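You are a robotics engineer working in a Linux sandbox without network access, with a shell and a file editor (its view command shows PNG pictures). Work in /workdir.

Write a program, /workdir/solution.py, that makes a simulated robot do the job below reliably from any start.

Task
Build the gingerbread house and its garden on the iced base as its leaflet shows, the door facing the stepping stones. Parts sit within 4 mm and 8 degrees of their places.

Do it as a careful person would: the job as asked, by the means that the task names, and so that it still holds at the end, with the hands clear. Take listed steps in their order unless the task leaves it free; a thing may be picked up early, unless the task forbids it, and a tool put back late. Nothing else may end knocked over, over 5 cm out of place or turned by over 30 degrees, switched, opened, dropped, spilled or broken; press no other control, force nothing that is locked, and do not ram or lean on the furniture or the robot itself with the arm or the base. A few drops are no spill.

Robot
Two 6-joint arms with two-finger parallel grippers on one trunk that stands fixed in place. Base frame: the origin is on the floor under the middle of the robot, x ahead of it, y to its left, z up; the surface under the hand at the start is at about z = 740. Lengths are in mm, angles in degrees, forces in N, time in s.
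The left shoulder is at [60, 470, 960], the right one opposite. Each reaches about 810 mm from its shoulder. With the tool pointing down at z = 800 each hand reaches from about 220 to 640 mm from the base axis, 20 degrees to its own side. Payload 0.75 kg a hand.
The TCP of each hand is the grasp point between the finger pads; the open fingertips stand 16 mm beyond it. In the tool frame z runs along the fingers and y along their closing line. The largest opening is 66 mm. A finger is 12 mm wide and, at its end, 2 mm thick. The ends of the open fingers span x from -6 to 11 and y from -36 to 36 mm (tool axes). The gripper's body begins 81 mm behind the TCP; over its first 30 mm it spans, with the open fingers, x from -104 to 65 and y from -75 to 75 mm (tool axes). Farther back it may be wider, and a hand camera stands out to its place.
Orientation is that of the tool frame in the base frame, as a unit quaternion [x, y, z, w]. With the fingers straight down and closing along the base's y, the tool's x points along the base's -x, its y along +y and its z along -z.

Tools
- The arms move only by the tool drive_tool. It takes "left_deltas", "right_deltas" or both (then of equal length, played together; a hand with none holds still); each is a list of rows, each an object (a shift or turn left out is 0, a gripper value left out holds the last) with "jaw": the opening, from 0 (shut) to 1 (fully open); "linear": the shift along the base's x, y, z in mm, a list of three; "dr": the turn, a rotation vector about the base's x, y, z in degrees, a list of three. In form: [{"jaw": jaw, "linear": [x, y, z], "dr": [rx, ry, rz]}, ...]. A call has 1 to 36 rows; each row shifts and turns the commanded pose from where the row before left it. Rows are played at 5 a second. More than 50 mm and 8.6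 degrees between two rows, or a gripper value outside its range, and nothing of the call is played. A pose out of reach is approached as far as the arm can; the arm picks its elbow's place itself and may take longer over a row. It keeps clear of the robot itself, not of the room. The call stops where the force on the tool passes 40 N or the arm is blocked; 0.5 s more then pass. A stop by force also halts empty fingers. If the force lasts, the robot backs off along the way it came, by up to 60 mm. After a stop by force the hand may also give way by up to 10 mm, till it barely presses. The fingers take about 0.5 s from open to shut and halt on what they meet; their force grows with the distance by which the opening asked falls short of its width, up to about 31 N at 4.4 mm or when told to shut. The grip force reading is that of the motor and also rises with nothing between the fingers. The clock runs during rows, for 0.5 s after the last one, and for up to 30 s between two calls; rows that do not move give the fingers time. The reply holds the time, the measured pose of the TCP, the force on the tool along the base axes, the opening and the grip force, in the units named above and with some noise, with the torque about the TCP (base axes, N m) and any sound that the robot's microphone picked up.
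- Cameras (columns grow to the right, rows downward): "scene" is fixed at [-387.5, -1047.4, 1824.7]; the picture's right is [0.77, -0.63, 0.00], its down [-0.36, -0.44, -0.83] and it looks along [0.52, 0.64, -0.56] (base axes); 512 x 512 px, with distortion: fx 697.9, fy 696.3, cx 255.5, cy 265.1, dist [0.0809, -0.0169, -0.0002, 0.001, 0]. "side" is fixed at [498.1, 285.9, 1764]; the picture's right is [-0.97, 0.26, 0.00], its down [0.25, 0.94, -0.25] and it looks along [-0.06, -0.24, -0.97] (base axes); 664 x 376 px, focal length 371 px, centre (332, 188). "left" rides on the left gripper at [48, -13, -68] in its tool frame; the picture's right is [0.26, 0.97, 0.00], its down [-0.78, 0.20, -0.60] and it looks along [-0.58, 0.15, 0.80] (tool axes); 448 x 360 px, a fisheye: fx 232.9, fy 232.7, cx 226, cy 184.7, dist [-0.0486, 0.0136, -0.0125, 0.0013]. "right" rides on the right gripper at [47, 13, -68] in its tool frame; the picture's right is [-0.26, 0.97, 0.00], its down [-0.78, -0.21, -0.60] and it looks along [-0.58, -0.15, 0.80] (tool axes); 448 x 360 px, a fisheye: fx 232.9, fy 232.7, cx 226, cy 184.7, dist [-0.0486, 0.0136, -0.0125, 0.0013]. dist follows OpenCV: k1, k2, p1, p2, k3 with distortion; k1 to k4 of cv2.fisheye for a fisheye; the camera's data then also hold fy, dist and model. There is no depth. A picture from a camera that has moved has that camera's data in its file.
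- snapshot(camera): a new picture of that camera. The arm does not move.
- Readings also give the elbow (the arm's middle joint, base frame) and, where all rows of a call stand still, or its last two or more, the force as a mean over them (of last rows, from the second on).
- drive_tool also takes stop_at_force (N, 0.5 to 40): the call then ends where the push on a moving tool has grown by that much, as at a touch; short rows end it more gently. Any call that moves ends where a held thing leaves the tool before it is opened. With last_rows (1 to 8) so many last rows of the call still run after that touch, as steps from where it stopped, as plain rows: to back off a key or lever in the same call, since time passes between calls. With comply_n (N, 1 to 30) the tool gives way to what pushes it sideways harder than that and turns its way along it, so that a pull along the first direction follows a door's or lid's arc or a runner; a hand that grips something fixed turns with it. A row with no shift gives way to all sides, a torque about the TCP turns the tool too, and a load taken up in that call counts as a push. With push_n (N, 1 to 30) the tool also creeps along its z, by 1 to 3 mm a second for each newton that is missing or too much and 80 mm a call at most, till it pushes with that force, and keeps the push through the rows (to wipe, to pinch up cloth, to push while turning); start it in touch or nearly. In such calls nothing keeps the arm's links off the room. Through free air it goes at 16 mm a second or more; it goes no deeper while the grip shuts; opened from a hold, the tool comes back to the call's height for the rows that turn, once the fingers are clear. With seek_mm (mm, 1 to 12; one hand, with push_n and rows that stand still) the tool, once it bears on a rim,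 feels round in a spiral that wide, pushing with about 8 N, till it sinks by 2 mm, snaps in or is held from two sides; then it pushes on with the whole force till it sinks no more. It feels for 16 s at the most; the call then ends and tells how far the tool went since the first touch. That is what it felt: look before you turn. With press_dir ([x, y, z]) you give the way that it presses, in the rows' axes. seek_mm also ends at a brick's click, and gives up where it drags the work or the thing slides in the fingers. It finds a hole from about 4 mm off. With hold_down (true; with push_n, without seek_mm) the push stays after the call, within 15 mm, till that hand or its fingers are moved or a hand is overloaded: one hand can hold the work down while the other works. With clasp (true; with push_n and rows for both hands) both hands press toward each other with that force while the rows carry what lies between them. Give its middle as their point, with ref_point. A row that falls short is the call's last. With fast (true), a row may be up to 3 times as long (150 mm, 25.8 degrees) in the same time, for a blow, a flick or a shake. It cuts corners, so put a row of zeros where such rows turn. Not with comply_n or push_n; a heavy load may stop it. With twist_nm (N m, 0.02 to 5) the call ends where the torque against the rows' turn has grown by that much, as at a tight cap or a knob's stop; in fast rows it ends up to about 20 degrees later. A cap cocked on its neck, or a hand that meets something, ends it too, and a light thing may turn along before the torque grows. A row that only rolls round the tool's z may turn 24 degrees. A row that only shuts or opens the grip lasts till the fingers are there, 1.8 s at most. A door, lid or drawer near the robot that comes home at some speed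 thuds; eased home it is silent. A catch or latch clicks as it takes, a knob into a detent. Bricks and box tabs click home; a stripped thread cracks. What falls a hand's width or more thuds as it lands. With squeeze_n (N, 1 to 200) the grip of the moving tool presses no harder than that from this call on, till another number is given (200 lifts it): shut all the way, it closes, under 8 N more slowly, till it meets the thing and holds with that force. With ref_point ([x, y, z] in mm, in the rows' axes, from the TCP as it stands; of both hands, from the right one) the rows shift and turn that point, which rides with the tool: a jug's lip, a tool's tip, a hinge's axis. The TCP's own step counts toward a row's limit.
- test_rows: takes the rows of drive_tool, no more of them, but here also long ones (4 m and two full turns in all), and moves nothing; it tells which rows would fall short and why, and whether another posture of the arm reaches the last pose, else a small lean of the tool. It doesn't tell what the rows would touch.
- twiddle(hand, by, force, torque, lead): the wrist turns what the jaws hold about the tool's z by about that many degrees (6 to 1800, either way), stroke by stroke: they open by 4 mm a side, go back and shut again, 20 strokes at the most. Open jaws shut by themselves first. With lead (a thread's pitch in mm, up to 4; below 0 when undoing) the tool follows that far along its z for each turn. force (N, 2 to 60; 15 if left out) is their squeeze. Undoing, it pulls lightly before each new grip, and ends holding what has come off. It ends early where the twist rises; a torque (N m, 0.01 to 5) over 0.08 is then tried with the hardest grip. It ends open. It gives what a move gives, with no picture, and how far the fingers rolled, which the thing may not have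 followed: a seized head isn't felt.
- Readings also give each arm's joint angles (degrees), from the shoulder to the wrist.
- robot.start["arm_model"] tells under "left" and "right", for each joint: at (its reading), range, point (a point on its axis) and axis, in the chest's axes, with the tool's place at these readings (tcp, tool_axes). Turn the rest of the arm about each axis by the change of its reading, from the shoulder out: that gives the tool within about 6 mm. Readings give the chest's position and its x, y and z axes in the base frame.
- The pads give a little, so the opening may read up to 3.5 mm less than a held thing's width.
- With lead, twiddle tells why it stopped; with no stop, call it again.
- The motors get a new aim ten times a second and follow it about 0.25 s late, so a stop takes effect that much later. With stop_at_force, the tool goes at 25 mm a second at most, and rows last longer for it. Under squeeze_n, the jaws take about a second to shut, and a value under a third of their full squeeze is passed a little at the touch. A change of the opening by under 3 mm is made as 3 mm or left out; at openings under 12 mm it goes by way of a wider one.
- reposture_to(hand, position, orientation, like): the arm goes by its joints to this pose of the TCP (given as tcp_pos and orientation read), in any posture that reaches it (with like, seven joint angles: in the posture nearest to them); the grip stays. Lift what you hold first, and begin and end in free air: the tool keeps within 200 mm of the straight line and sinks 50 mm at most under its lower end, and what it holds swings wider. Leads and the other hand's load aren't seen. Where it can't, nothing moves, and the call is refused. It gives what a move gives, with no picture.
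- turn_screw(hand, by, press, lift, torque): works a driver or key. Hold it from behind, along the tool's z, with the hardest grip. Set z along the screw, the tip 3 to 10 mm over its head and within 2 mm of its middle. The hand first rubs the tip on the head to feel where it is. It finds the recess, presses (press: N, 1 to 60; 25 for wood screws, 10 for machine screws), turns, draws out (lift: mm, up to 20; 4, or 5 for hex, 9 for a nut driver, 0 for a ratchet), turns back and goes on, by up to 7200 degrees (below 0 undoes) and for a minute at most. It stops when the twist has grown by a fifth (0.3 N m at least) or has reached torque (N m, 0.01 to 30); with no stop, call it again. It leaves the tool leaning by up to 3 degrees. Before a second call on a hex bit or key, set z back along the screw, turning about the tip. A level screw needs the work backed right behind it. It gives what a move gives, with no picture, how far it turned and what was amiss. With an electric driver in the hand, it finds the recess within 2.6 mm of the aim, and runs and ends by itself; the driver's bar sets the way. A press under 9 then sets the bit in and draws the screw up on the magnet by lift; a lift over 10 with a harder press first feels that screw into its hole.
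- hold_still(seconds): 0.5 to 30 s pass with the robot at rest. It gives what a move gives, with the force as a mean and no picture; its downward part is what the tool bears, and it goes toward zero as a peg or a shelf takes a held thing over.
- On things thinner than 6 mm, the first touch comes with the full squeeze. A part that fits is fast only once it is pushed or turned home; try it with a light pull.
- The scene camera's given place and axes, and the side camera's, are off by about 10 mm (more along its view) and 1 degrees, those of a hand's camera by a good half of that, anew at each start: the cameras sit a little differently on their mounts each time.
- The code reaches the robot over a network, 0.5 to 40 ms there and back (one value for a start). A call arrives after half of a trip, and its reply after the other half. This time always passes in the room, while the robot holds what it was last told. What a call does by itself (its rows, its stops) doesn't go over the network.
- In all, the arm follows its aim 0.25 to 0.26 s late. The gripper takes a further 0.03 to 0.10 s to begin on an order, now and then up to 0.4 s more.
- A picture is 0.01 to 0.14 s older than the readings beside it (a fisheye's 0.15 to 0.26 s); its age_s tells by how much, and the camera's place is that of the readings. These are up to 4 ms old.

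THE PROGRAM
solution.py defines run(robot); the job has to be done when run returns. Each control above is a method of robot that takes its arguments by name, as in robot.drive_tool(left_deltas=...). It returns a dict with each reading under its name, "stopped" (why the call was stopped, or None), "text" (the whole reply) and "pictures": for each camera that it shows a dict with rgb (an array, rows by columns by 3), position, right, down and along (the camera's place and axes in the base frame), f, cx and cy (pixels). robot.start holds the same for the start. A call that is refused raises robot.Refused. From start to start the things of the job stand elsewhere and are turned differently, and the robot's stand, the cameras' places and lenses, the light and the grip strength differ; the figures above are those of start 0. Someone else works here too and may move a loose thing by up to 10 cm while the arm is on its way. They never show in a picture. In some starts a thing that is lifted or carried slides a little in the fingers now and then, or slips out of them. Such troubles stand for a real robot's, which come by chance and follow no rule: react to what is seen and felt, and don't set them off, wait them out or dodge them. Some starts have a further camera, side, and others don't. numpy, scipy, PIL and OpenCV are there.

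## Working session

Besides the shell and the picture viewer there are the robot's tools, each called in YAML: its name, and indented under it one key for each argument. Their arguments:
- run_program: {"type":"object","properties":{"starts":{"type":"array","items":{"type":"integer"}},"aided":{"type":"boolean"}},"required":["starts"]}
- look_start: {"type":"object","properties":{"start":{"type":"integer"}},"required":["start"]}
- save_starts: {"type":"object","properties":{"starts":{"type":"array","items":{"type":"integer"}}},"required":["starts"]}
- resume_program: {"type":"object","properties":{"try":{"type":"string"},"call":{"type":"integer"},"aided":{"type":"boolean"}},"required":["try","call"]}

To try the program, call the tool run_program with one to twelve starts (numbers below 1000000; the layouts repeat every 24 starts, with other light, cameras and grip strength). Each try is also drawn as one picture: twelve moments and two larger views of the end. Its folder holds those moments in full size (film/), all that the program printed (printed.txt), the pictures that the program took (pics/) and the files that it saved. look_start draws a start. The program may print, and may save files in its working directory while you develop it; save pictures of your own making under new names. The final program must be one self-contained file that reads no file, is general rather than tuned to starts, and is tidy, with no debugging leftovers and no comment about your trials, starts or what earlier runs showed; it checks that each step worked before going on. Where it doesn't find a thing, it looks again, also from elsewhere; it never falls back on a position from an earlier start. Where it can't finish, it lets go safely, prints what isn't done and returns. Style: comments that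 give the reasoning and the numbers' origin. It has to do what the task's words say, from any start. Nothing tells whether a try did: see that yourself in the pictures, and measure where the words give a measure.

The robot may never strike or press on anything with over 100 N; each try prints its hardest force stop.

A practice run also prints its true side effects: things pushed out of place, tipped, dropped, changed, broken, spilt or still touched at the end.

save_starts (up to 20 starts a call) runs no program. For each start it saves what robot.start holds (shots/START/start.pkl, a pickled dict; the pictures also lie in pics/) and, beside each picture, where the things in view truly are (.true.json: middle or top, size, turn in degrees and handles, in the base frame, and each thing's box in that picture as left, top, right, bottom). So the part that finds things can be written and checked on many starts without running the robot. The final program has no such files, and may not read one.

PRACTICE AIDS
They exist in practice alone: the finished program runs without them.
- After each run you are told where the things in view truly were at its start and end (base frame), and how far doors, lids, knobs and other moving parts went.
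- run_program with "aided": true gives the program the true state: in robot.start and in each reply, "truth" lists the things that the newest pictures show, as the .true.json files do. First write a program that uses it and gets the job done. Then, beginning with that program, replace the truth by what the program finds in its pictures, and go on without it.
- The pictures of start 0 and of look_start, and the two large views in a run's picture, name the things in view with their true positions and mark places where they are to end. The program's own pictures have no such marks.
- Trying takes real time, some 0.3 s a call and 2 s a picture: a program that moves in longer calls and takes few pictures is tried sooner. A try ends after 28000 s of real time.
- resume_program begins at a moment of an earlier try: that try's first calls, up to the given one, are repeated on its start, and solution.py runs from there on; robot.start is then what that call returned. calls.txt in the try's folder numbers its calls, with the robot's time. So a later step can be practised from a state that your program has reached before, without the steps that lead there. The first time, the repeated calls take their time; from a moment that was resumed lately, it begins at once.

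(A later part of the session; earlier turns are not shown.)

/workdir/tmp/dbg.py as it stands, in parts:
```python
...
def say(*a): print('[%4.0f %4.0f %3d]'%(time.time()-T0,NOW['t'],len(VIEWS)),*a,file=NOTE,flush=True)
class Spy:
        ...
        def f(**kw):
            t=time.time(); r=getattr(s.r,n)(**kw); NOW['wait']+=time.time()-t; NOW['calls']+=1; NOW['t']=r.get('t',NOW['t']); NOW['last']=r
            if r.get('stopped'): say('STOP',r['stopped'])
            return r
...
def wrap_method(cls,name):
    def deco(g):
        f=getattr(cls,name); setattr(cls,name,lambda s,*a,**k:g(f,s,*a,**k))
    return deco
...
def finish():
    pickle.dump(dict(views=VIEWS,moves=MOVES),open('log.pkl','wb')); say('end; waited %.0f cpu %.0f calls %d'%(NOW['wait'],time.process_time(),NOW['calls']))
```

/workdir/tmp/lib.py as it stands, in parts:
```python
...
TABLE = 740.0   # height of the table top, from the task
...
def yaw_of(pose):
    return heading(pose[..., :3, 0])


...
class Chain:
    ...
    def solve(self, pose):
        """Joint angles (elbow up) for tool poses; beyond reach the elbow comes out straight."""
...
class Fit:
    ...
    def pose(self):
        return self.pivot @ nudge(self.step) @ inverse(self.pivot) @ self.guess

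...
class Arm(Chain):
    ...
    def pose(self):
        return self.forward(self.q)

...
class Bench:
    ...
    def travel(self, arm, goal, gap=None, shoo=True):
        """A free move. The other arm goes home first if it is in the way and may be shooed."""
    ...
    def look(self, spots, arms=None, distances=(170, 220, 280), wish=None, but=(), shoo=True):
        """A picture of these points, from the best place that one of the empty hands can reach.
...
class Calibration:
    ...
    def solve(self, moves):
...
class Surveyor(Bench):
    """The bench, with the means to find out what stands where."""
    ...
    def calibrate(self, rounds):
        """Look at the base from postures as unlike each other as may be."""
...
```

```bash
cd /workdir; cat src/f_*.py src/g_*.py src/h_*.py src/i_*.py
```

```text
# ---------------------------------------------------------------------------------------------
# One arm
# ---------------------------------------------------------------------------------------------

OPEN = 66.0   # the largest opening


class Arm(Chain):
    """Drives the true tool pose: the joint readings plus `zero`, which calibration finds."""
    # Measured against the readings: a joint sticks till its order leads it by STICK degrees, and
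    # gives way by one degree under STIFF N mm.
    STICK = np.array([0.1, 0.55, 0.3, 0.15, 0.18, 0.1])
    STIFF = np.array([750.0, 4600.0, 4000.0, 175.0, 650.0, 180.0])

    def __init__(self, robot, name):
        super().__init__(name)
        self.robot, self.name = robot, name
        self.zero, self.trim = np.zeros(6), np.zeros(6)
        self.load, self.hold = None, None   # the thing in the hand, and its pose in the tool frame
        self.read(robot.start)
        picture = robot.start['pictures'][name]
        camera = shift(*picture['position'])
        camera[:3, :3] = Rotation.from_matrix(
            np.transpose([picture[axis] for axis in ('right', 'down', 'along')])).as_matrix()
        self.mount = self.given_mount = inverse(self.pose) @ camera
        self.home = shift(300, -300 * self.sign, 1000) @ aim(35 * self.sign)
        self.order, self.adrift = self.pose, True

    def read(self, reply):
        """The joint angles come rounded to 0.1 degrees; the tool's reading sharpens them."""
        q = np.delete(reply[f'{self.name}_joint angles'], 2)
        tool = shift(*reply[f'{self.name}_tcp_pos'])
        tool[:3, :3] = Rotation.from_quat(reply[f'{self.name}_orientation']).as_matrix()
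        self.reading = q + np.linalg.lstsq(
            np.vstack([np.eye(6), self.jacobian(q)]),
            np.r_[np.zeros(6), difference(self.forward(q), tool)], rcond=None)[0]
        self.gap = reply[f'{self.name}_finger_gap']
        if self.load:
            self.load.pose = self.pose @ self.hold

    @property
    def q(self):
        return self.reading + self.zero

    @property
    def pose(self):
        return self.forward(self.q)

    def balls(self, q=None, gap=None, loaded=True):
        """The hand, the forearm and the load as balls in the room, for one or many postures."""
        frames = self.links(self.q if q is None else q)
        hand = hand_balls(self.gap if gap is None else gap)
        if self.load and loaded:
            hand = np.vstack([hand, carried(self.hold, PART_BALLS[self.load.kind])])
        return np.concatenate([carried(frames[-1], hand), carried(frames[2], FOREARM_BALLS)], -2)

    def take_up(self):
        """After a stop the commanded pose is unknown; an absolute move on the spot settles it."""
        try:
            self.read(self.robot.reposture_to(
                hand=self.name, position=self.order[:3, 3].tolist(),
                orientation=Rotation.from_matrix(self.order[:3, :3]).as_quat().tolist(),
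                like=np.insert(self.reading, 2, 0).tolist()))
            self.adrift = False
        except self.robot.Refused:
            pass   # too near the other hand: the feedback bridges the offset till next time

    def play(self, orders, gap=None, **options):
        """Send poses (as the robot reads them) as rows."""
        rows = []
        for order in orders:
            step, self.order = difference(self.order, order), order
            count = int(max(norm(step[:3]) / 49, norm(step[3:]) / 8.5)) + 1
            row = {'linear': (step[:3] / count).tolist(), 'dr': (step[3:] / count).tolist()}
            rows += [row if gap is None else {**row, 'jaw': min(gap / OPEN, 1.0)}] * count
        for first in range(0, len(rows), 36):
            reply = self.robot.drive_tool(**{f'{self.name}_deltas': rows[first:first + 36]},
                                          **options)
            self.read(reply)
            if reply['stopped']:
                self.order, self.adrift = self.forward(self.reading), True
                raise Trouble(f'the {self.name} arm was stopped: {reply["stopped"]}')

    def order_for(self, q, lead=0.0):
        """The order that holds the joints at q, where shoulder and elbow sag under the arm."""
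        frames = self.links(q)
        levers = [norm(frames[-1][..., :2, 3] + 3 * frames[4][..., :2, 3]
                       - 4 * frames[k][..., :2, 3]) / 4 for k in (1, 2)]
        sag = np.multiply.outer(levers[0], [0, -0.002, 0, 0, 0, 0])
        sag += np.multiply.outer(levers[1], [0, 0, -0.0014, 0, 0, 0])
        return self.forward(q - self.zero + sag + self.trim + lead)

    def follow(self, path, gap=None):
        """Go through joint postures, one a row, leading each joint by its friction."""
        steps = np.diff(np.vstack([self.q, path]), axis=0)
        orders = list(self.order_for(path, self.STICK * np.tanh(steps / 0.08)))
        # The last row takes the lead off again, or the joints would creep on.
        self.play(orders + [orders[-1], self.order_for(path[-1])], gap)

    def straight(self, pose, pace):
        """Postures along the straight line to a pose, `pace` mm a row and slower at its end."""
        step = difference(self.pose, pose)
        rows = max(norm(step[:3]) / pace, norm(step[3:]) / min(pace, 7.0))
        return self.solve(np.array([moved(self.pose, step * share) for share in eased(rows)]))

    def glide(self, pose, pace=10.0, gap=None):
        self.follow(self.straight(pose, pace), gap)

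    def settle(self, pose, within=1.2):
        """Feed the remaining error back, a few times at most."""
        goal = self.solve(pose)
        for _ in range(4):
            error = difference(self.pose, pose)
            if norm(error[:3]) < within and norm(error[3:]) < 0.7 * within:
                return
            self.trim += 0.45 * np.clip(goal - self.q, -1, 1)
            self.follow(goal[None])

    def grip(self, gap, squeeze=200):
        self.play([self.order] * 3, gap, squeeze_n=squeeze)


def eased(rows):
    """Shares of a way that takes `rows` rows at full speed, with a soft start and a softer end."""
    speeds = np.r_[0.4, 0.75, np.ones(int(max(np.ceil(rows - 2.4), 0))), 0.7, 0.4, 0.15]
    speeds = speeds if rows > 1.2 else np.array([0.5, 0.5, 0.2])
    return np.cumsum(speeds) / speeds.sum()


# ---------------------------------------------------------------------------------------------
# The bench: what stands where, and how the arms get about without touching it
# ---------------------------------------------------------------------------------------------

def ball_gaps(a, b):
    """The least gap between each cloud of balls in a and the one cloud b."""
    squares = (a[..., None, :3] ** 2).sum(-1) + (b[:, :3] ** 2).sum(-1) - 2 * a[..., :3] @ b[:, :3].T
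    return (np.sqrt(np.maximum(squares, 0)) - a[..., 3:] - b[:, 3]).min((-1, -2))


class Bench:
    ROOMY = 22.0   # the gap kept on free moves: the arm strays up to 10 mm from its path

    def __init__(self, robot):
        self.robot = robot
        self.arms = [Arm(robot, name) for name in ('left', 'right')]
        self.things = []
        self.base = self.rack = None
        self.floor = TABLE + 115   # till the table is surveyed: over the tallest part, with errors
        self.balance = {arm: np.ones(3, np.float32) for arm in self.arms}

    def other(self, arm):
        return self.arms[arm is self.arms[0]]

    def standing(self, *but):
        """The things that are in no hand."""
        loads = [arm.load for arm in self.arms]
        return [thing for thing in self.things if thing not in but and thing not in loads]

    def clearance(self, balls, things):
        """The least gap between each cloud of balls and the room with these things in it."""
        points, radii = balls[..., :3], balls[..., 3]
        x, y, z = np.moveaxis(points, -1, 0)
        gaps = np.minimum(z - self.floor, np.maximum(x - 170, z - 835))   # the robot's platform
        gaps = np.minimum(gaps, np.hypot(x - 20, y) - 60)                 # and its post
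        # The leaflet leans back behind the work. Fingers may reach for what lies at its foot.
        gaps = np.minimum(gaps, np.where(radii > 12, 0.85 * (690 - x) + 0.5 * (z - TABLE), 99))
        if self.rack:   # to the left of the rack stands someone else's work, up to 80 mm high
            beside = np.maximum(self.rack.centre[1] + 125 - y, 310 - x)
            gaps = np.minimum(gaps, np.maximum(beside, z - TABLE - 80))
        gaps = (gaps - radii).min(-1)
        low, high = points.reshape(-1, 3).min(0) - 70, points.reshape(-1, 3).max(0) + 70
        for thing in things:
            if norm(thing.centre - np.clip(thing.centre, low, high)) < norm(thing.size):
                gaps = np.minimum(gaps, (thing.distance(points) - radii).min(-1))
        return gaps

    def room_for(self, arm, q, gap=None, mind_other=True):
        """The gap that an arm would have in each posture, from the room and the other arm."""
        balls = arm.balls(q, gap)
        gaps = self.clearance(balls, self.standing())
        return np.minimum(gaps, ball_gaps(balls, self.other(arm).balls())) if mind_other else gaps

    def way(self, arm, goal, gap):
        """Joint postures, one a row, that lead to the goal pose clear of everything, or None."""
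        start, end = arm.q, arm.solve(goal)
        width = max(arm.gap, gap or 0)
        tight = np.minimum(self.room_for(arm, np.array([start, end]), width), self.ROOMY) - 2

        def lifted(pose, height):
            """Higher, and drawn in toward the shoulder as far as reach demands."""
            inward = unit((arm.shoulder - pose[:3, 3]) * [1, 1, 0])
            tries = np.array([moved(pose, height * Z + d * inward) for d in (0, 15, 30, 60, 100)])
            return np.clip(arm.solve(tries[np.argmax(arm.slack(tries) > -3)]),
                           JOINT_LOW, JOINT_HIGH)

        def detours():
            for first, last in ((0, 0), (50, 0), (0, 50), (50, 50), (110, 50), (50, 110),
                                (110, 110)):
                yield [lifted(p, h) for p, h in ((arm.pose, first), (goal, last)) if h]
            random = np.random.default_rng(0)
            for spread in np.linspace(0, 1, 24):
                ends = [lifted(p @ shift(z=-random.uniform(0, 60) * spread), random.uniform(20, 90))
                        for p in (arm.pose, goal)]
                middle = (ends[0] + ends[1]) / 2 + random.normal(size=6) * 25 * spread
                middle[:3] = (arm.solve(arm.home)[:3] + middle[:3]) / 2
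                yield [ends[0], np.clip(middle, JOINT_LOW, JOINT_HIGH), ends[1]]

        for corners in detours():
            corners = np.array([start, *corners, end])
            fine = np.vstack([np.linspace(a, b, int(np.abs(b - a).max() / 2) + 2)[:-1]
                              for a, b in zip(corners[:-1], corners[1:])] + [end])
            poses = arm.forward(fine)
            shifts = norm(np.diff(poses[:, :3, 3], axis=0))
            turns = np.degrees(norm(np.diff(poses[:, :3, :3], axis=0).reshape(-1, 9)) / np.sqrt(2))
            gone = np.r_[0, np.cumsum(np.maximum(shifts, 2 * turns))]
            needed = np.minimum(self.ROOMY, np.minimum(tight[0] + 0.15 * gone,
                                                       tight[1] + 0.15 * (gone[-1] - gone)))
            if all((self.room_for(arm, fine[k::5], width) >= needed[k::5]).all()
                   for k in (0, 2, 4) if k < len(fine)):
                rows = np.max([shifts / 44, turns / 7.6, np.abs(np.diff(fine, axis=0)).max(1) / 10],
                              axis=0)
                rows = np.r_[0, np.cumsum(rows + 1e-6)]
                at = eased(rows[-1]) * rows[-1]
                return np.transpose([np.interp(at, rows, joint) for joint in fine.T])
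        return None

    def travel(self, arm, goal, gap=None, shoo=True):
        """A free move. The other arm goes home first if it is in the way and may be shooed."""
        other = self.other(arm)
        if arm.adrift and self.room_for(arm, arm.q) > self.ROOMY:
            arm.take_up()
        crowded = shoo and ball_gaps(arm.balls(arm.solve(goal), gap), other.balls()) < self.ROOMY
        path = None if crowded else self.way(arm, goal, gap)
        if path is None and shoo:
            self.travel(other, other.home, shoo=False)
            path = self.way(arm, goal, gap)
        if path is None:
            raise Trouble(f'no free way for the {arm.name} arm')
        arm.trim *= 0.6   # what was learnt at one spot holds only in part at the next
        arm.follow(path, gap)

    def snap(self, arm):
        """A picture from where the arm stands. The still row first brings fresh readings."""
        arm.play([arm.order])
        picture = self.robot.snapshot(camera=arm.name)['pictures'][arm.name]
        hands = np.vstack([arm.balls(loaded=False)[:2 * len(FINGER)],
                           self.other(arm).balls(loaded=False)])
        view = View(picture, arm.pose @ arm.mount, hands)
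        view.balance = self.balance[arm]
        return view

    def look(self, spots, arms=None, distances=(170, 220, 280), wish=None, but=(), shoo=True):
        """A picture of these points, from the best place that one of the empty hands can reach.

        `wish` adds a cost, in seconds of travel, for each eye point and posture.
        """
        spots = np.reshape(spots, (-1, 3))
        distance, slope, bearing, roll = grid(distances, (5, 20, 35, 50, 65, 80), span(0, 330, 30),
                                              span(0, 330, 30))
        # The fingers fill the picture's lower half, so the middle goes 20 degrees above its axis.
        cameras = (shift(*spots.mean(0)) @ turn(2, bearing) @ turn(1, slope) @ shift(z=distance)
                   @ turn(0, 180) @ turn(2, roll) @ turn(0, -20))
        offers = []
        for arm in arms or [arm for arm in self.arms if not arm.load]:
            poses = cameras @ inverse(arm.mount)
            index = np.flatnonzero(arm.slack(poses) > 0)
            q = arm.solve(poses[index])
            costs = np.abs(q - arm.q).max(1) / 45 + (distance[index] - distances[0]) / 25
            costs += wish(cameras[index, :3, 3], q) if wish else slope[index] / 25
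            offers += [(cost, arm, i, poses[i]) for cost, i in zip(costs, index)]
        offers.sort(key=lambda offer: offer[0])
        things, sight, good = [t for t in self.things if t not in but], {}, []
        for cost, arm, i, pose in offers:
            if len(good) > 2 and cost > good[2][0]:
                break
            q, blockers = arm.solve(pose), self.other(arm).balls(loaded=False)
            if (arm, i // 12) not in sight:
                sight[arm, i // 12] = in_sight(cameras[i, :3, 3], spots, blockers, things).mean()
            if sight[arm, i // 12] > 0.15 and self.room_for(arm, q, OPEN, not shoo) > self.ROOMY:
                crowded = ball_gaps(arm.balls(q, OPEN), blockers) < self.ROOMY
                good.append((cost + 8 * (1 - sight[arm, i // 12]) + 3 * crowded, arm, pose))
                good.sort(key=lambda offer: offer[0])
        for _, arm, pose in good[:4]:
            if not shoo and self.way(arm, pose, OPEN) is None:
                continue
            self.travel(arm, pose, OPEN, shoo)
            return self.snap(arm)
        raise Trouble('no place to look from')


# ---------------------------------------------------------------------------------------------
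# Calibration on the iced base
# ---------------------------------------------------------------------------------------------

class Calibration:
    """Finds each arm's joint offsets and camera mount from many views of the base.

    The task gives the tool as 2 to 6 degrees off its readings and a hand camera as some
    millimetres and half a degree off its mount; DOUBT shares that out over the twelve unknowns.
    """
    DOUBT = np.array([1.2, 0.5, 0.5, 2.5, 1.5, 2.5, 4.0, 4.0, 8.0, 0.6, 0.6, 0.6])
    SCATTER = np.array([0.3, 0.3, 0.3, 0.06, 0.06, 0.06])   # of a pose, due to the readings

    def __init__(self, arms):
        self.arms, self.sightings, self.values = arms, [], np.zeros(25)
        self.moves = [0]   # the sightings before which the base has been moved

    def add(self, arm, view, fit):
        """Take in one fit of the base, update the arms and return the base's pose."""
        centre = shift(*fit.thing.middle)
        weights = np.linalg.cholesky(np.linalg.inv(
            np.linalg.inv(fit.information + 1e-3 * np.eye(6)) + np.diag(self.SCATTER ** 2))).T
        self.sightings.append((self.arms.index(arm), arm.reading, weights, fit.pose,
                               inverse(inverse(view.pose) @ fit.pose @ centre)))
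        worst, result = self.solve(self.moves)
        if worst > 6:   # someone has moved the base: find out when
            splits = [self.moves + [k] for k in range(self.moves[-1] + 1, len(self.sightings))]
            for moves in splits:
                trial = self.solve(moves)[1]
                if trial.cost < result.cost - 15:
                    result, self.moves = trial, moves
        self.values = result.x[:25]
        for each, values in zip(self.arms, self.values[:24].reshape(2, 12)):
            each.zero, each.mount = values[:6], each.given_mount @ nudge(values[6:])
        return flat(*result.x[-3:], TABLE + self.values[24])

    def base_moved(self):
        self.moves = sorted({*self.moves, len(self.sightings)})

    def solve(self, moves):
        side, readings, weights, rough, seen = (np.array(a) for a in zip(*self.sightings))
        stay = np.searchsorted(moves, np.arange(len(side)), 'right') - 1

        def errors(values):
            cameras = np.zeros((len(side), 4, 4))
            for k, (arm, own) in enumerate(zip(self.arms, values[:24].reshape(2, 12))):
                cameras[side == k] = (arm.forward(readings[side == k] + own[:6])
                                      @ arm.given_mount @ nudge(own[6:]))
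            places = flat(*values[25:].reshape(-1, 3)[stay].T, TABLE + values[24] + BASE_TOP / 2)
            off = seen @ inverse(cameras) @ places
            turns = np.degrees(off[:, [2, 0, 1], [1, 2, 0]] - off[:, [1, 2, 0], [2, 0, 1]]) / 2
            misfit = np.einsum('nij,nj->ni', weights, np.c_[off[:, :3, 3], turns])
            return np.r_[values[:25] / np.r_[self.DOUBT, self.DOUBT, 1.0], misfit.ravel()]

        first = np.c_[rough[moves, :2, 3], yaw_of(rough[moves])]
        result = least_squares(errors, np.r_[self.values, first.ravel()], method='lm')
        return np.abs(result.fun).max(), result


# ---------------------------------------------------------------------------------------------
# Finding things
# ---------------------------------------------------------------------------------------------

class Surveyor(Bench):
    """The bench, with the means to find out what stands where."""
    # Points to look at so that the pictures cover all of the table that the arms can reach.
    LOOKOUTS = [(500, -40), (290, -40), (660, -130), (660, -360), (470, -230), (480, -420),
                (280, -330), (270, 260), (430, 260), (610, 260)]

    def __init__(self, robot):
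        super().__init__(robot)
        self.calibration = Calibration(self.arms)

    def base_in(self, view):
        """The base's pose in one view, free in all six ways: the camera's own errors go in too."""
        others = self.standing(self.base) + [arm.load for arm in self.arms if arm.load]
        if self.base:
            fit = Fit('base', self.base.pose, [view], [4, 4, 3, 1, 1, 1.5], others)
            if fit.match > 0.75 and fit.count > 60:
                return fit
        fits = [Fit('base', pose, [view], [8, 8, 12, 4, 4, 2])
                for pose in sweep('base', flat(0, 0, 0), [view])]
        fits = [fit for fit in fits if fit.match > 0.7 and fit.count > 90]
        return max(fits, key=lambda fit: fit.match * fit.count, default=None)

    def calibrate(self, rounds):
        """Look at the base from postures as unlike each other as may be."""
        for arm in self.arms:
            seen, lookouts = [], itertools.cycle([(520, -30), (480, 90), (520, -130), (360, 0)])

            def unlike(eyes, q):
                apart = [norm((q - earlier) * [1.5, 1.5, 1, 1, 1, 0.5]) for earlier in seen]
                steep = angle_between(eyes - spot, Z)
                return np.maximum(steep - 35, 0) / 4 - (np.min(apart, 0) / 12 if seen else 0)

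            fit = self.base
            for _ in range(rounds + 5):
                spot = np.r_[self.base.centre[:2] if fit else next(lookouts), TABLE + BASE_TOP + 1]
                view = self.look(spot, [arm], (215, 260) if fit else (300, 340), unlike)
                fit = self.base_in(view)
                if fit:
                    seen.append(arm.q)
                    self.place_base(self.calibration.add(arm, view, fit))
                    self.weigh_colours(arm, view, fit)
                if len(seen) == rounds:
                    break
            else:
                raise Trouble('the iced base was not found')

    def weigh_colours(self, arm, view, fit):
        """The icing is white: it tells the camera's colour cast."""
        x, y = grid(span(-120, 120, 12), span(-84, 84, 12))
        points = apply(fit.pose, np.c_[x, y, 0 * x + BASE_TOP])
        pixels = view.project(points[view.shows(points, self.standing(self.base))])
        rgb = sample(view.rgb, pixels[None])[0]
        rgb = rgb[(rgb.max(1) < 250) & (rgb[:, 2] > np.median(rgb[:, 2]) - 15)]
        if len(rgb) > 20:
            self.balance[arm] = (self.balance[arm] + np.median(rgb[:, 1:2] / rgb, axis=0)) / 2

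    def place_base(self, pose):
        if not self.base:
            self.base = Thing('base', pose)
            self.things.append(self.base)
        for thing in self.things:
            if thing.seat is not None:
                thing.pose = pose @ thing.seat
        self.base.pose = pose
```

```bash
cd /workdir; cat tmp/dbg.py tmp/e13.py tmp/vt1.py tmp/plot.py tmp/fake.py build.py
```

```text
# ---- development only ----
import pickle, time, traceback, os
np.set_printoptions(precision=2,suppress=True,linewidth=170)
NOTE=open('note.txt','w'); T0=time.time(); VIEWS=[]; MOVES=[]; NOW={'t':0,'calls':0,'wait':0}
def say(*a): print('[%4.0f %4.0f %3d]'%(time.time()-T0,NOW['t'],len(VIEWS)),*a,file=NOTE,flush=True)
class Spy:
    def __init__(s,r): s.r=r; s.start=r.start; s.Refused=r.Refused
    def __getattr__(s,n):
        def f(**kw):
            t=time.time(); r=getattr(s.r,n)(**kw); NOW['wait']+=time.time()-t; NOW['calls']+=1; NOW['t']=r.get('t',NOW['t']); NOW['last']=r
            if r.get('stopped'): say('STOP',r['stopped'])
            return r
        return f
def wrap_method(cls,name):
    def deco(g):
        f=getattr(cls,name); setattr(cls,name,lambda s,*a,**k:g(f,s,*a,**k))
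    return deco
@wrap_method(Bench,'snap')
def _(f,s,arm):
    v=f(s,arm); v.index=len(VIEWS); r=NOW['last']; p=r['pictures'][arm.name]
    VIEWS.append(dict(pic={**p,'rgb':cv2.imencode('.png',p['rgb'])[1]},pose=v.pose,hands=v.hands,balance=v.balance,arm=arm.name,reading=arm.reading,zero=arm.zero,mount=arm.mount,truth=r.get('truth'),
        things=[(t.kind,t.pose.copy(),t.seat is not None,any(a.load is t for a in s.arms)) for t in s.things],call=NOW['calls'],t=NOW['t']))
    return v
@wrap_method(Arm,'follow')
def _(f,s,path,*a,**k):
    q0=s.q; f(s,path,*a,**k); MOVES.append((s.name,q0,path[-1],s.q,s.trim.copy(),np.diff(np.vstack([q0,path]),axis=0)[-1],len(path)))
def finish():
    pickle.dump(dict(views=VIEWS,moves=MOVES),open('log.pkl','wb')); say('end; waited %.0f cpu %.0f calls %d'%(NOW['wait'],time.process_time(),NOW['calls']))
def run(robot):
    b=Surveyor(Spy(robot))
    try:
        for arm in sorted(b.arms,key=lambda a:-abs(a.pose[1,3])): b.travel(arm,arm.home,shoo=False)
        @wrap_method(Calibration,'add')
        def _(f,s,arm,view,fit):
            p=f(s,arm,view,fit); say(arm.name,fit.count,round(fit.match,2),fit.step,'base',p[:3,3],round(yaw_of(p),2),s.moves); return p
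        b.calibrate(7)
        w,r=b.calibration.solve(b.calibration.moves); say('worst',w,'cost',r.cost,b.calibration.values,list(b.balance.values()))
        say('sd',np.sqrt(np.diag(np.linalg.inv(r.jac.T@r.jac))))
        for p in b.LOOKOUTS: b.look([*p,TABLE+20],distances=(260,300,340)); say('look',p)
    except Exception: say(traceback.format_exc())
    finish()
from lib_extra import *
import time, json
from plot import grid as tile
def draw(view,things,others=(),k=1,hands=False):
    im=cv2.resize(np.uint8(view.rgb[...,::-1]),None,fx=k,fy=k,interpolation=cv2.INTER_CUBIC)
    if hands:
        for b in view.hands:
            p=view.project(b[None,:3])[0]; r=233*np.arcsin(min(1,b[3]/norm(b[:3]-view.eye))); cv2.circle(im,tuple(np.int32((p+.5)*k)),int(r*k),(255,120,0),1)
    for t in things:
        for c in EDGES[t.kind]:
            tr=Trace(view,c,t,t.pose,[o for o in others if o is not t])
            if not len(tr.pixels): continue
            off,sure=tr.offsets(1.5)
            for p,o,s in zip(tr.pixels,off,sure): cv2.circle(im,tuple(np.int32(((p+.5)*k-.5)*8)),4*k,(0,255,0) if s>.3 and abs(o)<1 else (255,0,255),-1,cv2.LINE_AA,3)
    return im
def campose(p):
    C=shift(*p['position']); C[:3,:3]=Rotation.from_matrix(np.array([p['right'],p['down'],p['along']]).T).as_matrix(); return C
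if __name__=='__main__':
    log=pickle.load(open('../runs/005_start9/log.pkl','rb')); ims=[]
    for l in log[::6]:
        n=l['hand']; ch=Chain(n); T=ch.forward(readq(ch,n,l['read'])); B=hand_balls(l['read'][n+'_finger_gap'])[:2*len(FINGER)]
        v=View(l['pic'],campose(l['pic']),np.c_[apply(T,B[:,:3]),B[:,3]])
        t0=time.time(); P=sweep('base',flat(0,0,0),[v],count=1); t1=time.time()
        f=Fit('base',P[0],[v],[8,8,12,4,4,2]); t2=time.time()
        print(n,P[0][:2,3],round(yaw_of(P[0])),f.step,f.count,round(f.match,2),f.doubt,round(t1-t0,2),round(t2-t1,2))
        ims.append(draw(v,[Thing('base',f.pose)],hands=len(ims)%4==0))
    tile(ims,4)
import numpy as np, cv2
def plot(series,w=480,h=260,title=''):
    im=np.full((h,w,3),255,np.uint8); xs=np.concatenate([s[0] for s in series]); ys=np.concatenate([s[1] for s in series])
    x0,x1,y0,y1=xs.min(),xs.max()+1e-9,ys.min(),ys.max()+1e-9
    f=lambda x,y:np.int32(np.c_[40+(x-x0)/(x1-x0)*(w-50),h-20-(y-y0)/(y1-y0)*(h-40)])
    if y0<0<y1: cv2.polylines(im,[f(np.array([x0,x1]),np.zeros(2))],False,(200,200,200))
    for s,c in zip(series,[(200,0,0),(0,0,220),(0,150,0),(0,140,200),(150,0,150),(0,0,0)]*3):
        p=f(np.array(s[0]),np.array(s[1])); cv2.polylines(im,[p],False,c,1,cv2.LINE_AA)
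        if len(p)<200:
            for q in p: cv2.circle(im,tuple(q),2,c,-1)
    T=lambda t,p:cv2.putText(im,t,p,0,.4,(0,0,0),1,cv2.LINE_AA)
    T('%.2f'%y1,(0,22));T('%.2f'%y0,(0,h-20));T('%.2f'%x0,(35,h-5));T('%.2f'%x1,(w-45,h-5));T(title,(80,12)); return im
def grid(ims,n,fn='a.png'):
    ims=list(ims)+[ims[0]*0]*(-len(ims)%n); cv2.imwrite(fn,np.vstack([np.hstack(ims[i:i+n]) for i in range(0,len(ims),n)]))
# kinematic stand-in: checks only that the code runs
import pickle,sys,numpy as np,os
os.chdir('/workdir/tmp'); sys.path.insert(0,'/workdir')
import solution as S
class R:
    class Refused(Exception): pass
    def __init__(s,k):
        s.start=pickle.load(open(f'/workdir/shots/{k}/start.pkl','rb')); s.r=dict(s.start); s.T={n:S.Arm(s,n).pose for n in('left','right')}
    def out(s,n):
        T=s.T[n]; s.r.update({n+'_tcp_pos':T[:3,3],n+'_orientation':S.Rotation.from_matrix(T[:3,:3]).as_quat(),n+'_joint angles':np.insert(S.Chain(n).solve(T),2,0),'stopped':None}); return dict(s.r)
    def reposture_to(s,hand,**k): return s.out(hand)
    def drive_tool(s,**k):
        for n in s.T:
            if n+'_deltas' in k:
                for row in k[n+'_deltas']: s.T[n]=S.moved(s.T[n],np.r_[row['linear'],row['dr']])
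                return s.out(n)
    def snapshot(s,camera): return {'pictures':s.start['pictures']}
S.run(R(int(sys.argv[1])))
import glob,sys
parts=sorted(glob.glob('/workdir/src/*.py'))
src=''.join(open(p).read() for p in parts)
open('/workdir/tmp/lib.py','w').write(src)
if len(sys.argv)>1:
    extra=''.join(open(f).read() for f in sys.argv[1:] if f!='final')
    open('/workdir/solution.py','w').write(src+extra)
```

View /workdir/start0/pics/000_side.png

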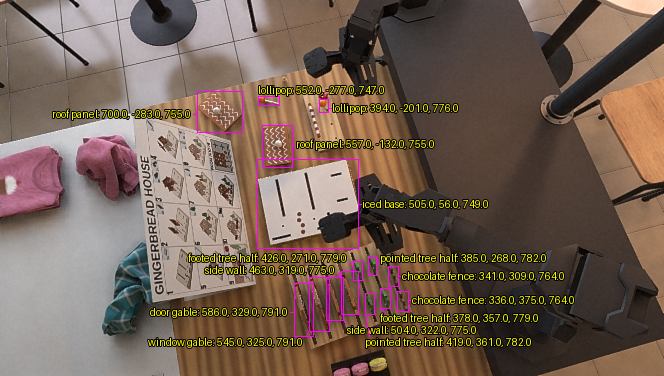

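```bash
cd /workdir; ls runs/019_start0 runs/019_start0/pics | head -40; cat runs/019_start0/note.txt | tail -32; cat tmp/lib_extra.py; cat shots/0/pics/*side*.true.json | head -c 1200
```

```text
runs/019_start0:
calls.txt
film
film.png
log.pkl
note.txt
pics
printed.txt
solution.py

runs/019_start0/pics:
000_left.json
000_left.png
000_right.json
000_right.png
000_scene.json
000_scene.png
000_side.json
000_side.png
008_left.json
008_left.png
012_left.json
012_left.png
015_left.json
015_left.png
019_left.json
019_left.png
023_left.json
023_left.png
026_left.json
026_left.png
030_left.json
030_left.png
034_right.json
034_right.png
041_right.json
041_right.png
045_right.json
045_right.png
049_right.json
[   8   10   1] left 274 0.97 [ -6.38   0.29 -17.28  -2.17   4.06   0.51] base [495.32  45.34 739.77] 176.81 [0]
[  13   19   2] left 297 1.0 [-0.95 -6.26  1.45 -0.85  0.92  0.98] base [494.03  47.4  739.77] 178.07 [0]
[  16   23   3] left 306 1.0 [ 0.01 -0.29  0.1  -0.21 -0.09 -0.03] base [494.2   47.03 739.78] 177.89 [0]
[  19   28   4] left 249 1.0 [-0.45  0.7   0.24 -0.21  0.11  0.09] base [494.53  47.07 740.19] 177.95 [0]
[  23   34   5] left 288 1.0 [-0.05  0.26  0.17 -0.04  0.12  0.05] base [494.54  46.89 740.05] 177.95 [0]
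[  26   37   6] left 282 1.0 [-0.04  0.16  0.04 -0.03  0.04 -0.09] base [494.46  46.83 740.13] 177.93 [0]
[  30   44   7] left 304 1.0 [-0.09  0.08 -0.26 -0.4   0.22 -0.  ] base [494.41  46.7  740.12] 177.92 [0]
[  35   51   8] right 292 1.0 [ 3.85 16.53 13.58 -1.13  0.19 -0.36] base [499.28  51.79 740.16] 178.58 [0]
[  45   68   9] right 292 0.99 [-4.21 -3.22  1.06  0.19 -0.17  0.39] base [501.06  53.67 740.2 ] 178.82 [0]
[  48   73  10] right 291 1.0 [-1.46  0.26 -0.4  -0.35  0.07 -0.09] base [500.16  52.77 739.85] 178.64 [0]
[  52   78  11] right 309 1.0 [-0.17 -0.03  0.35  0.04  0.01 -0.02] base [500.12  52.75 739.92] 178.62 [0]
[  56   85  12] right 258 1.0 [ 0.13 -0.01 -0.27  0.18 -0.02 -0.02] base [500.27  52.96 740.01] 178.63 [0]
[  60   92  13] right 264 1.0 [-0.76 -0.44 -0.02 -0.12 -0.06  0.11] base [500.61  53.32 739.79] 178.65 [0]
[  63   95  14] right 296 1.0 [-0.05  0.34 -0.2  -0.05 -0.01 -0.03] base [500.63  53.34 739.73] 178.65 [0]
[  63   95  14] worst 2.0592613533965025 cost 23.689593495047568 [ -0.85  -0.25   0.1    3.01   0.99   3.55  -0.79  -0.61 -14.34  -0.62   0.32   0.01   0.2    0.15   0.06  -1.53   1.73  -0.49   3.54   2.37   6.52  -0.06   0.1   -0.04
  -0.27] [array([0.98, 1.  , 1.01], dtype=float32), array([0.96, 1.  , 1.03], dtype=float32)]
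[  63   95  14] sd [0.04 0.09 0.09 0.03 0.05 0.58 0.65 0.32 0.38 0.06 0.35 0.46 0.04 0.09 0.09 0.03 0.04 0.58 0.52 0.38 0.44 0.05 0.35 0.47 0.53 0.41 0.4  0.08]
[  65   98  15] look (500, -40)
[  67  101  16] look (290, -40)
[  70  105  17] look (660, -130)
[  72  108  18] look (660, -360)
[  75  112  19] look (470, -230)
[  77  115  20] look (480, -420)
[  79  118  21] look (280, -330)
[  81  121  22] look (270, 260)
[  84  124  23] look (430, 260)
[  86  128  24] look (610, 260)
[  86  128  24] end; waited 82 cpu 5 calls 78
from lib import *
import pickle
np.set_printoptions(precision=2,suppress=True,linewidth=200)
def readq(ch,n,r):
    q=np.delete(r[n+'_joint angles'],2); T=shift(*r[n+'_tcp_pos']); T[:3,:3]=Rotation.from_quat(r[n+'_orientation']).as_matrix()
    return q+np.linalg.lstsq(np.vstack([np.eye(6),ch.jacobian(q)]),np.r_[np.zeros(6),difference(ch.forward(q),T)],rcond=None)[0]
{"time_s": 0.0, "things": [{"name": "iced base", "centre": [505.0, 56.0, 749.0], "size": [268.0, 200.0, 18.0], "yaw": 179.0, "tilt": 0, "foot_top_z": [740.0, 758.0], "box": [257, 159, 358, 248]}, {"name": "side wall", "centre": [463.0, 319.0, 775.0], "size": [108.0, 7.0, 60.0], "yaw": -86.0, "tilt": 0, "foot_top_z": [745.0, 805.0], "box": [341, 271, 358, 314]}, {"name": "footed tree half", "centre": [378.0, 357.0, 779.0], "size": [52.0, 6.0, 67.0], "yaw": -86.0, "tilt": 0, "foot_top_z": [745.0, 812.0], "box": [380, 288, 390, 308]}, {"name": "pointed tree half", "centre": [385.0, 268.0, 782.0], "size": [52.0, 6.0, 74.0], "yaw": -86.0, "tilt": 0, "foot_top_z": [745.0, 819.0], "box": [368, 256, 376, 275]}, {"name": "side wall", "centre": [504.0, 322.0, 775.0], "size": [108.0, 7.0, 60.0], "yaw": -86.0, "tilt": 0, "foot_top_z": [745.0, 805.0], "box": [326, 277, 343, 320]}, {"name": "footed tree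 half", "centre": [426.0, 271.0, 779.0], "size": [52.0, 6.0, 67.0], "yaw": -86.0, "tilt": 0, "foot_top_z": [745.0, 812.0], "box": [353, 261, 362, 280]}, {"name": "pointed tree half", "centre": [419.0, 361.0, 782.0], "size": [52.0, 6.0, 74.0], "yaw": -86.0, "tilt": 0, "foot_top_z": [745.0, 819.0], 
```

```bash
cd /workdir; cat > tmp/e14.py <<'EOF'
def run(robot):
    b=Surveyor(Spy(robot))
    try:
        for arm in sorted(b.arms,key=lambda a:-abs(a.pose[1,3])): b.travel(arm,arm.home,shoo=False)
        @wrap_method(Calibration,'add')
        def _(f,s,arm,view,fit):
            p=f(s,arm,view,fit); say(arm.name,fit.count,round(fit.match,2),fit.step,'base',p[:3,3],round(yaw_of(p),2),s.moves); return p
        b.calibrate(5)
        w,r=b.calibration.solve(b.calibration.moves); say('worst',w,'cost',r.cost,b.calibration.values,list(b.balance.values()))
        for p in b.LOOKOUTS: b.look([*p,TABLE+20],distances=(260,300,340)); say('look',p)
    except Exception: say(traceback.format_exc())
    finish()
EOF
python3 build.py tmp/dbg.py tmp/e14.py; python3 tmp/fake.py 0 2>&1 | tail -3; tail -3 tmp/note.txt
```

```text
solution.Trouble: the iced base was not found

[   8    0  10] end; waited 0 cpu 10 calls 34
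```

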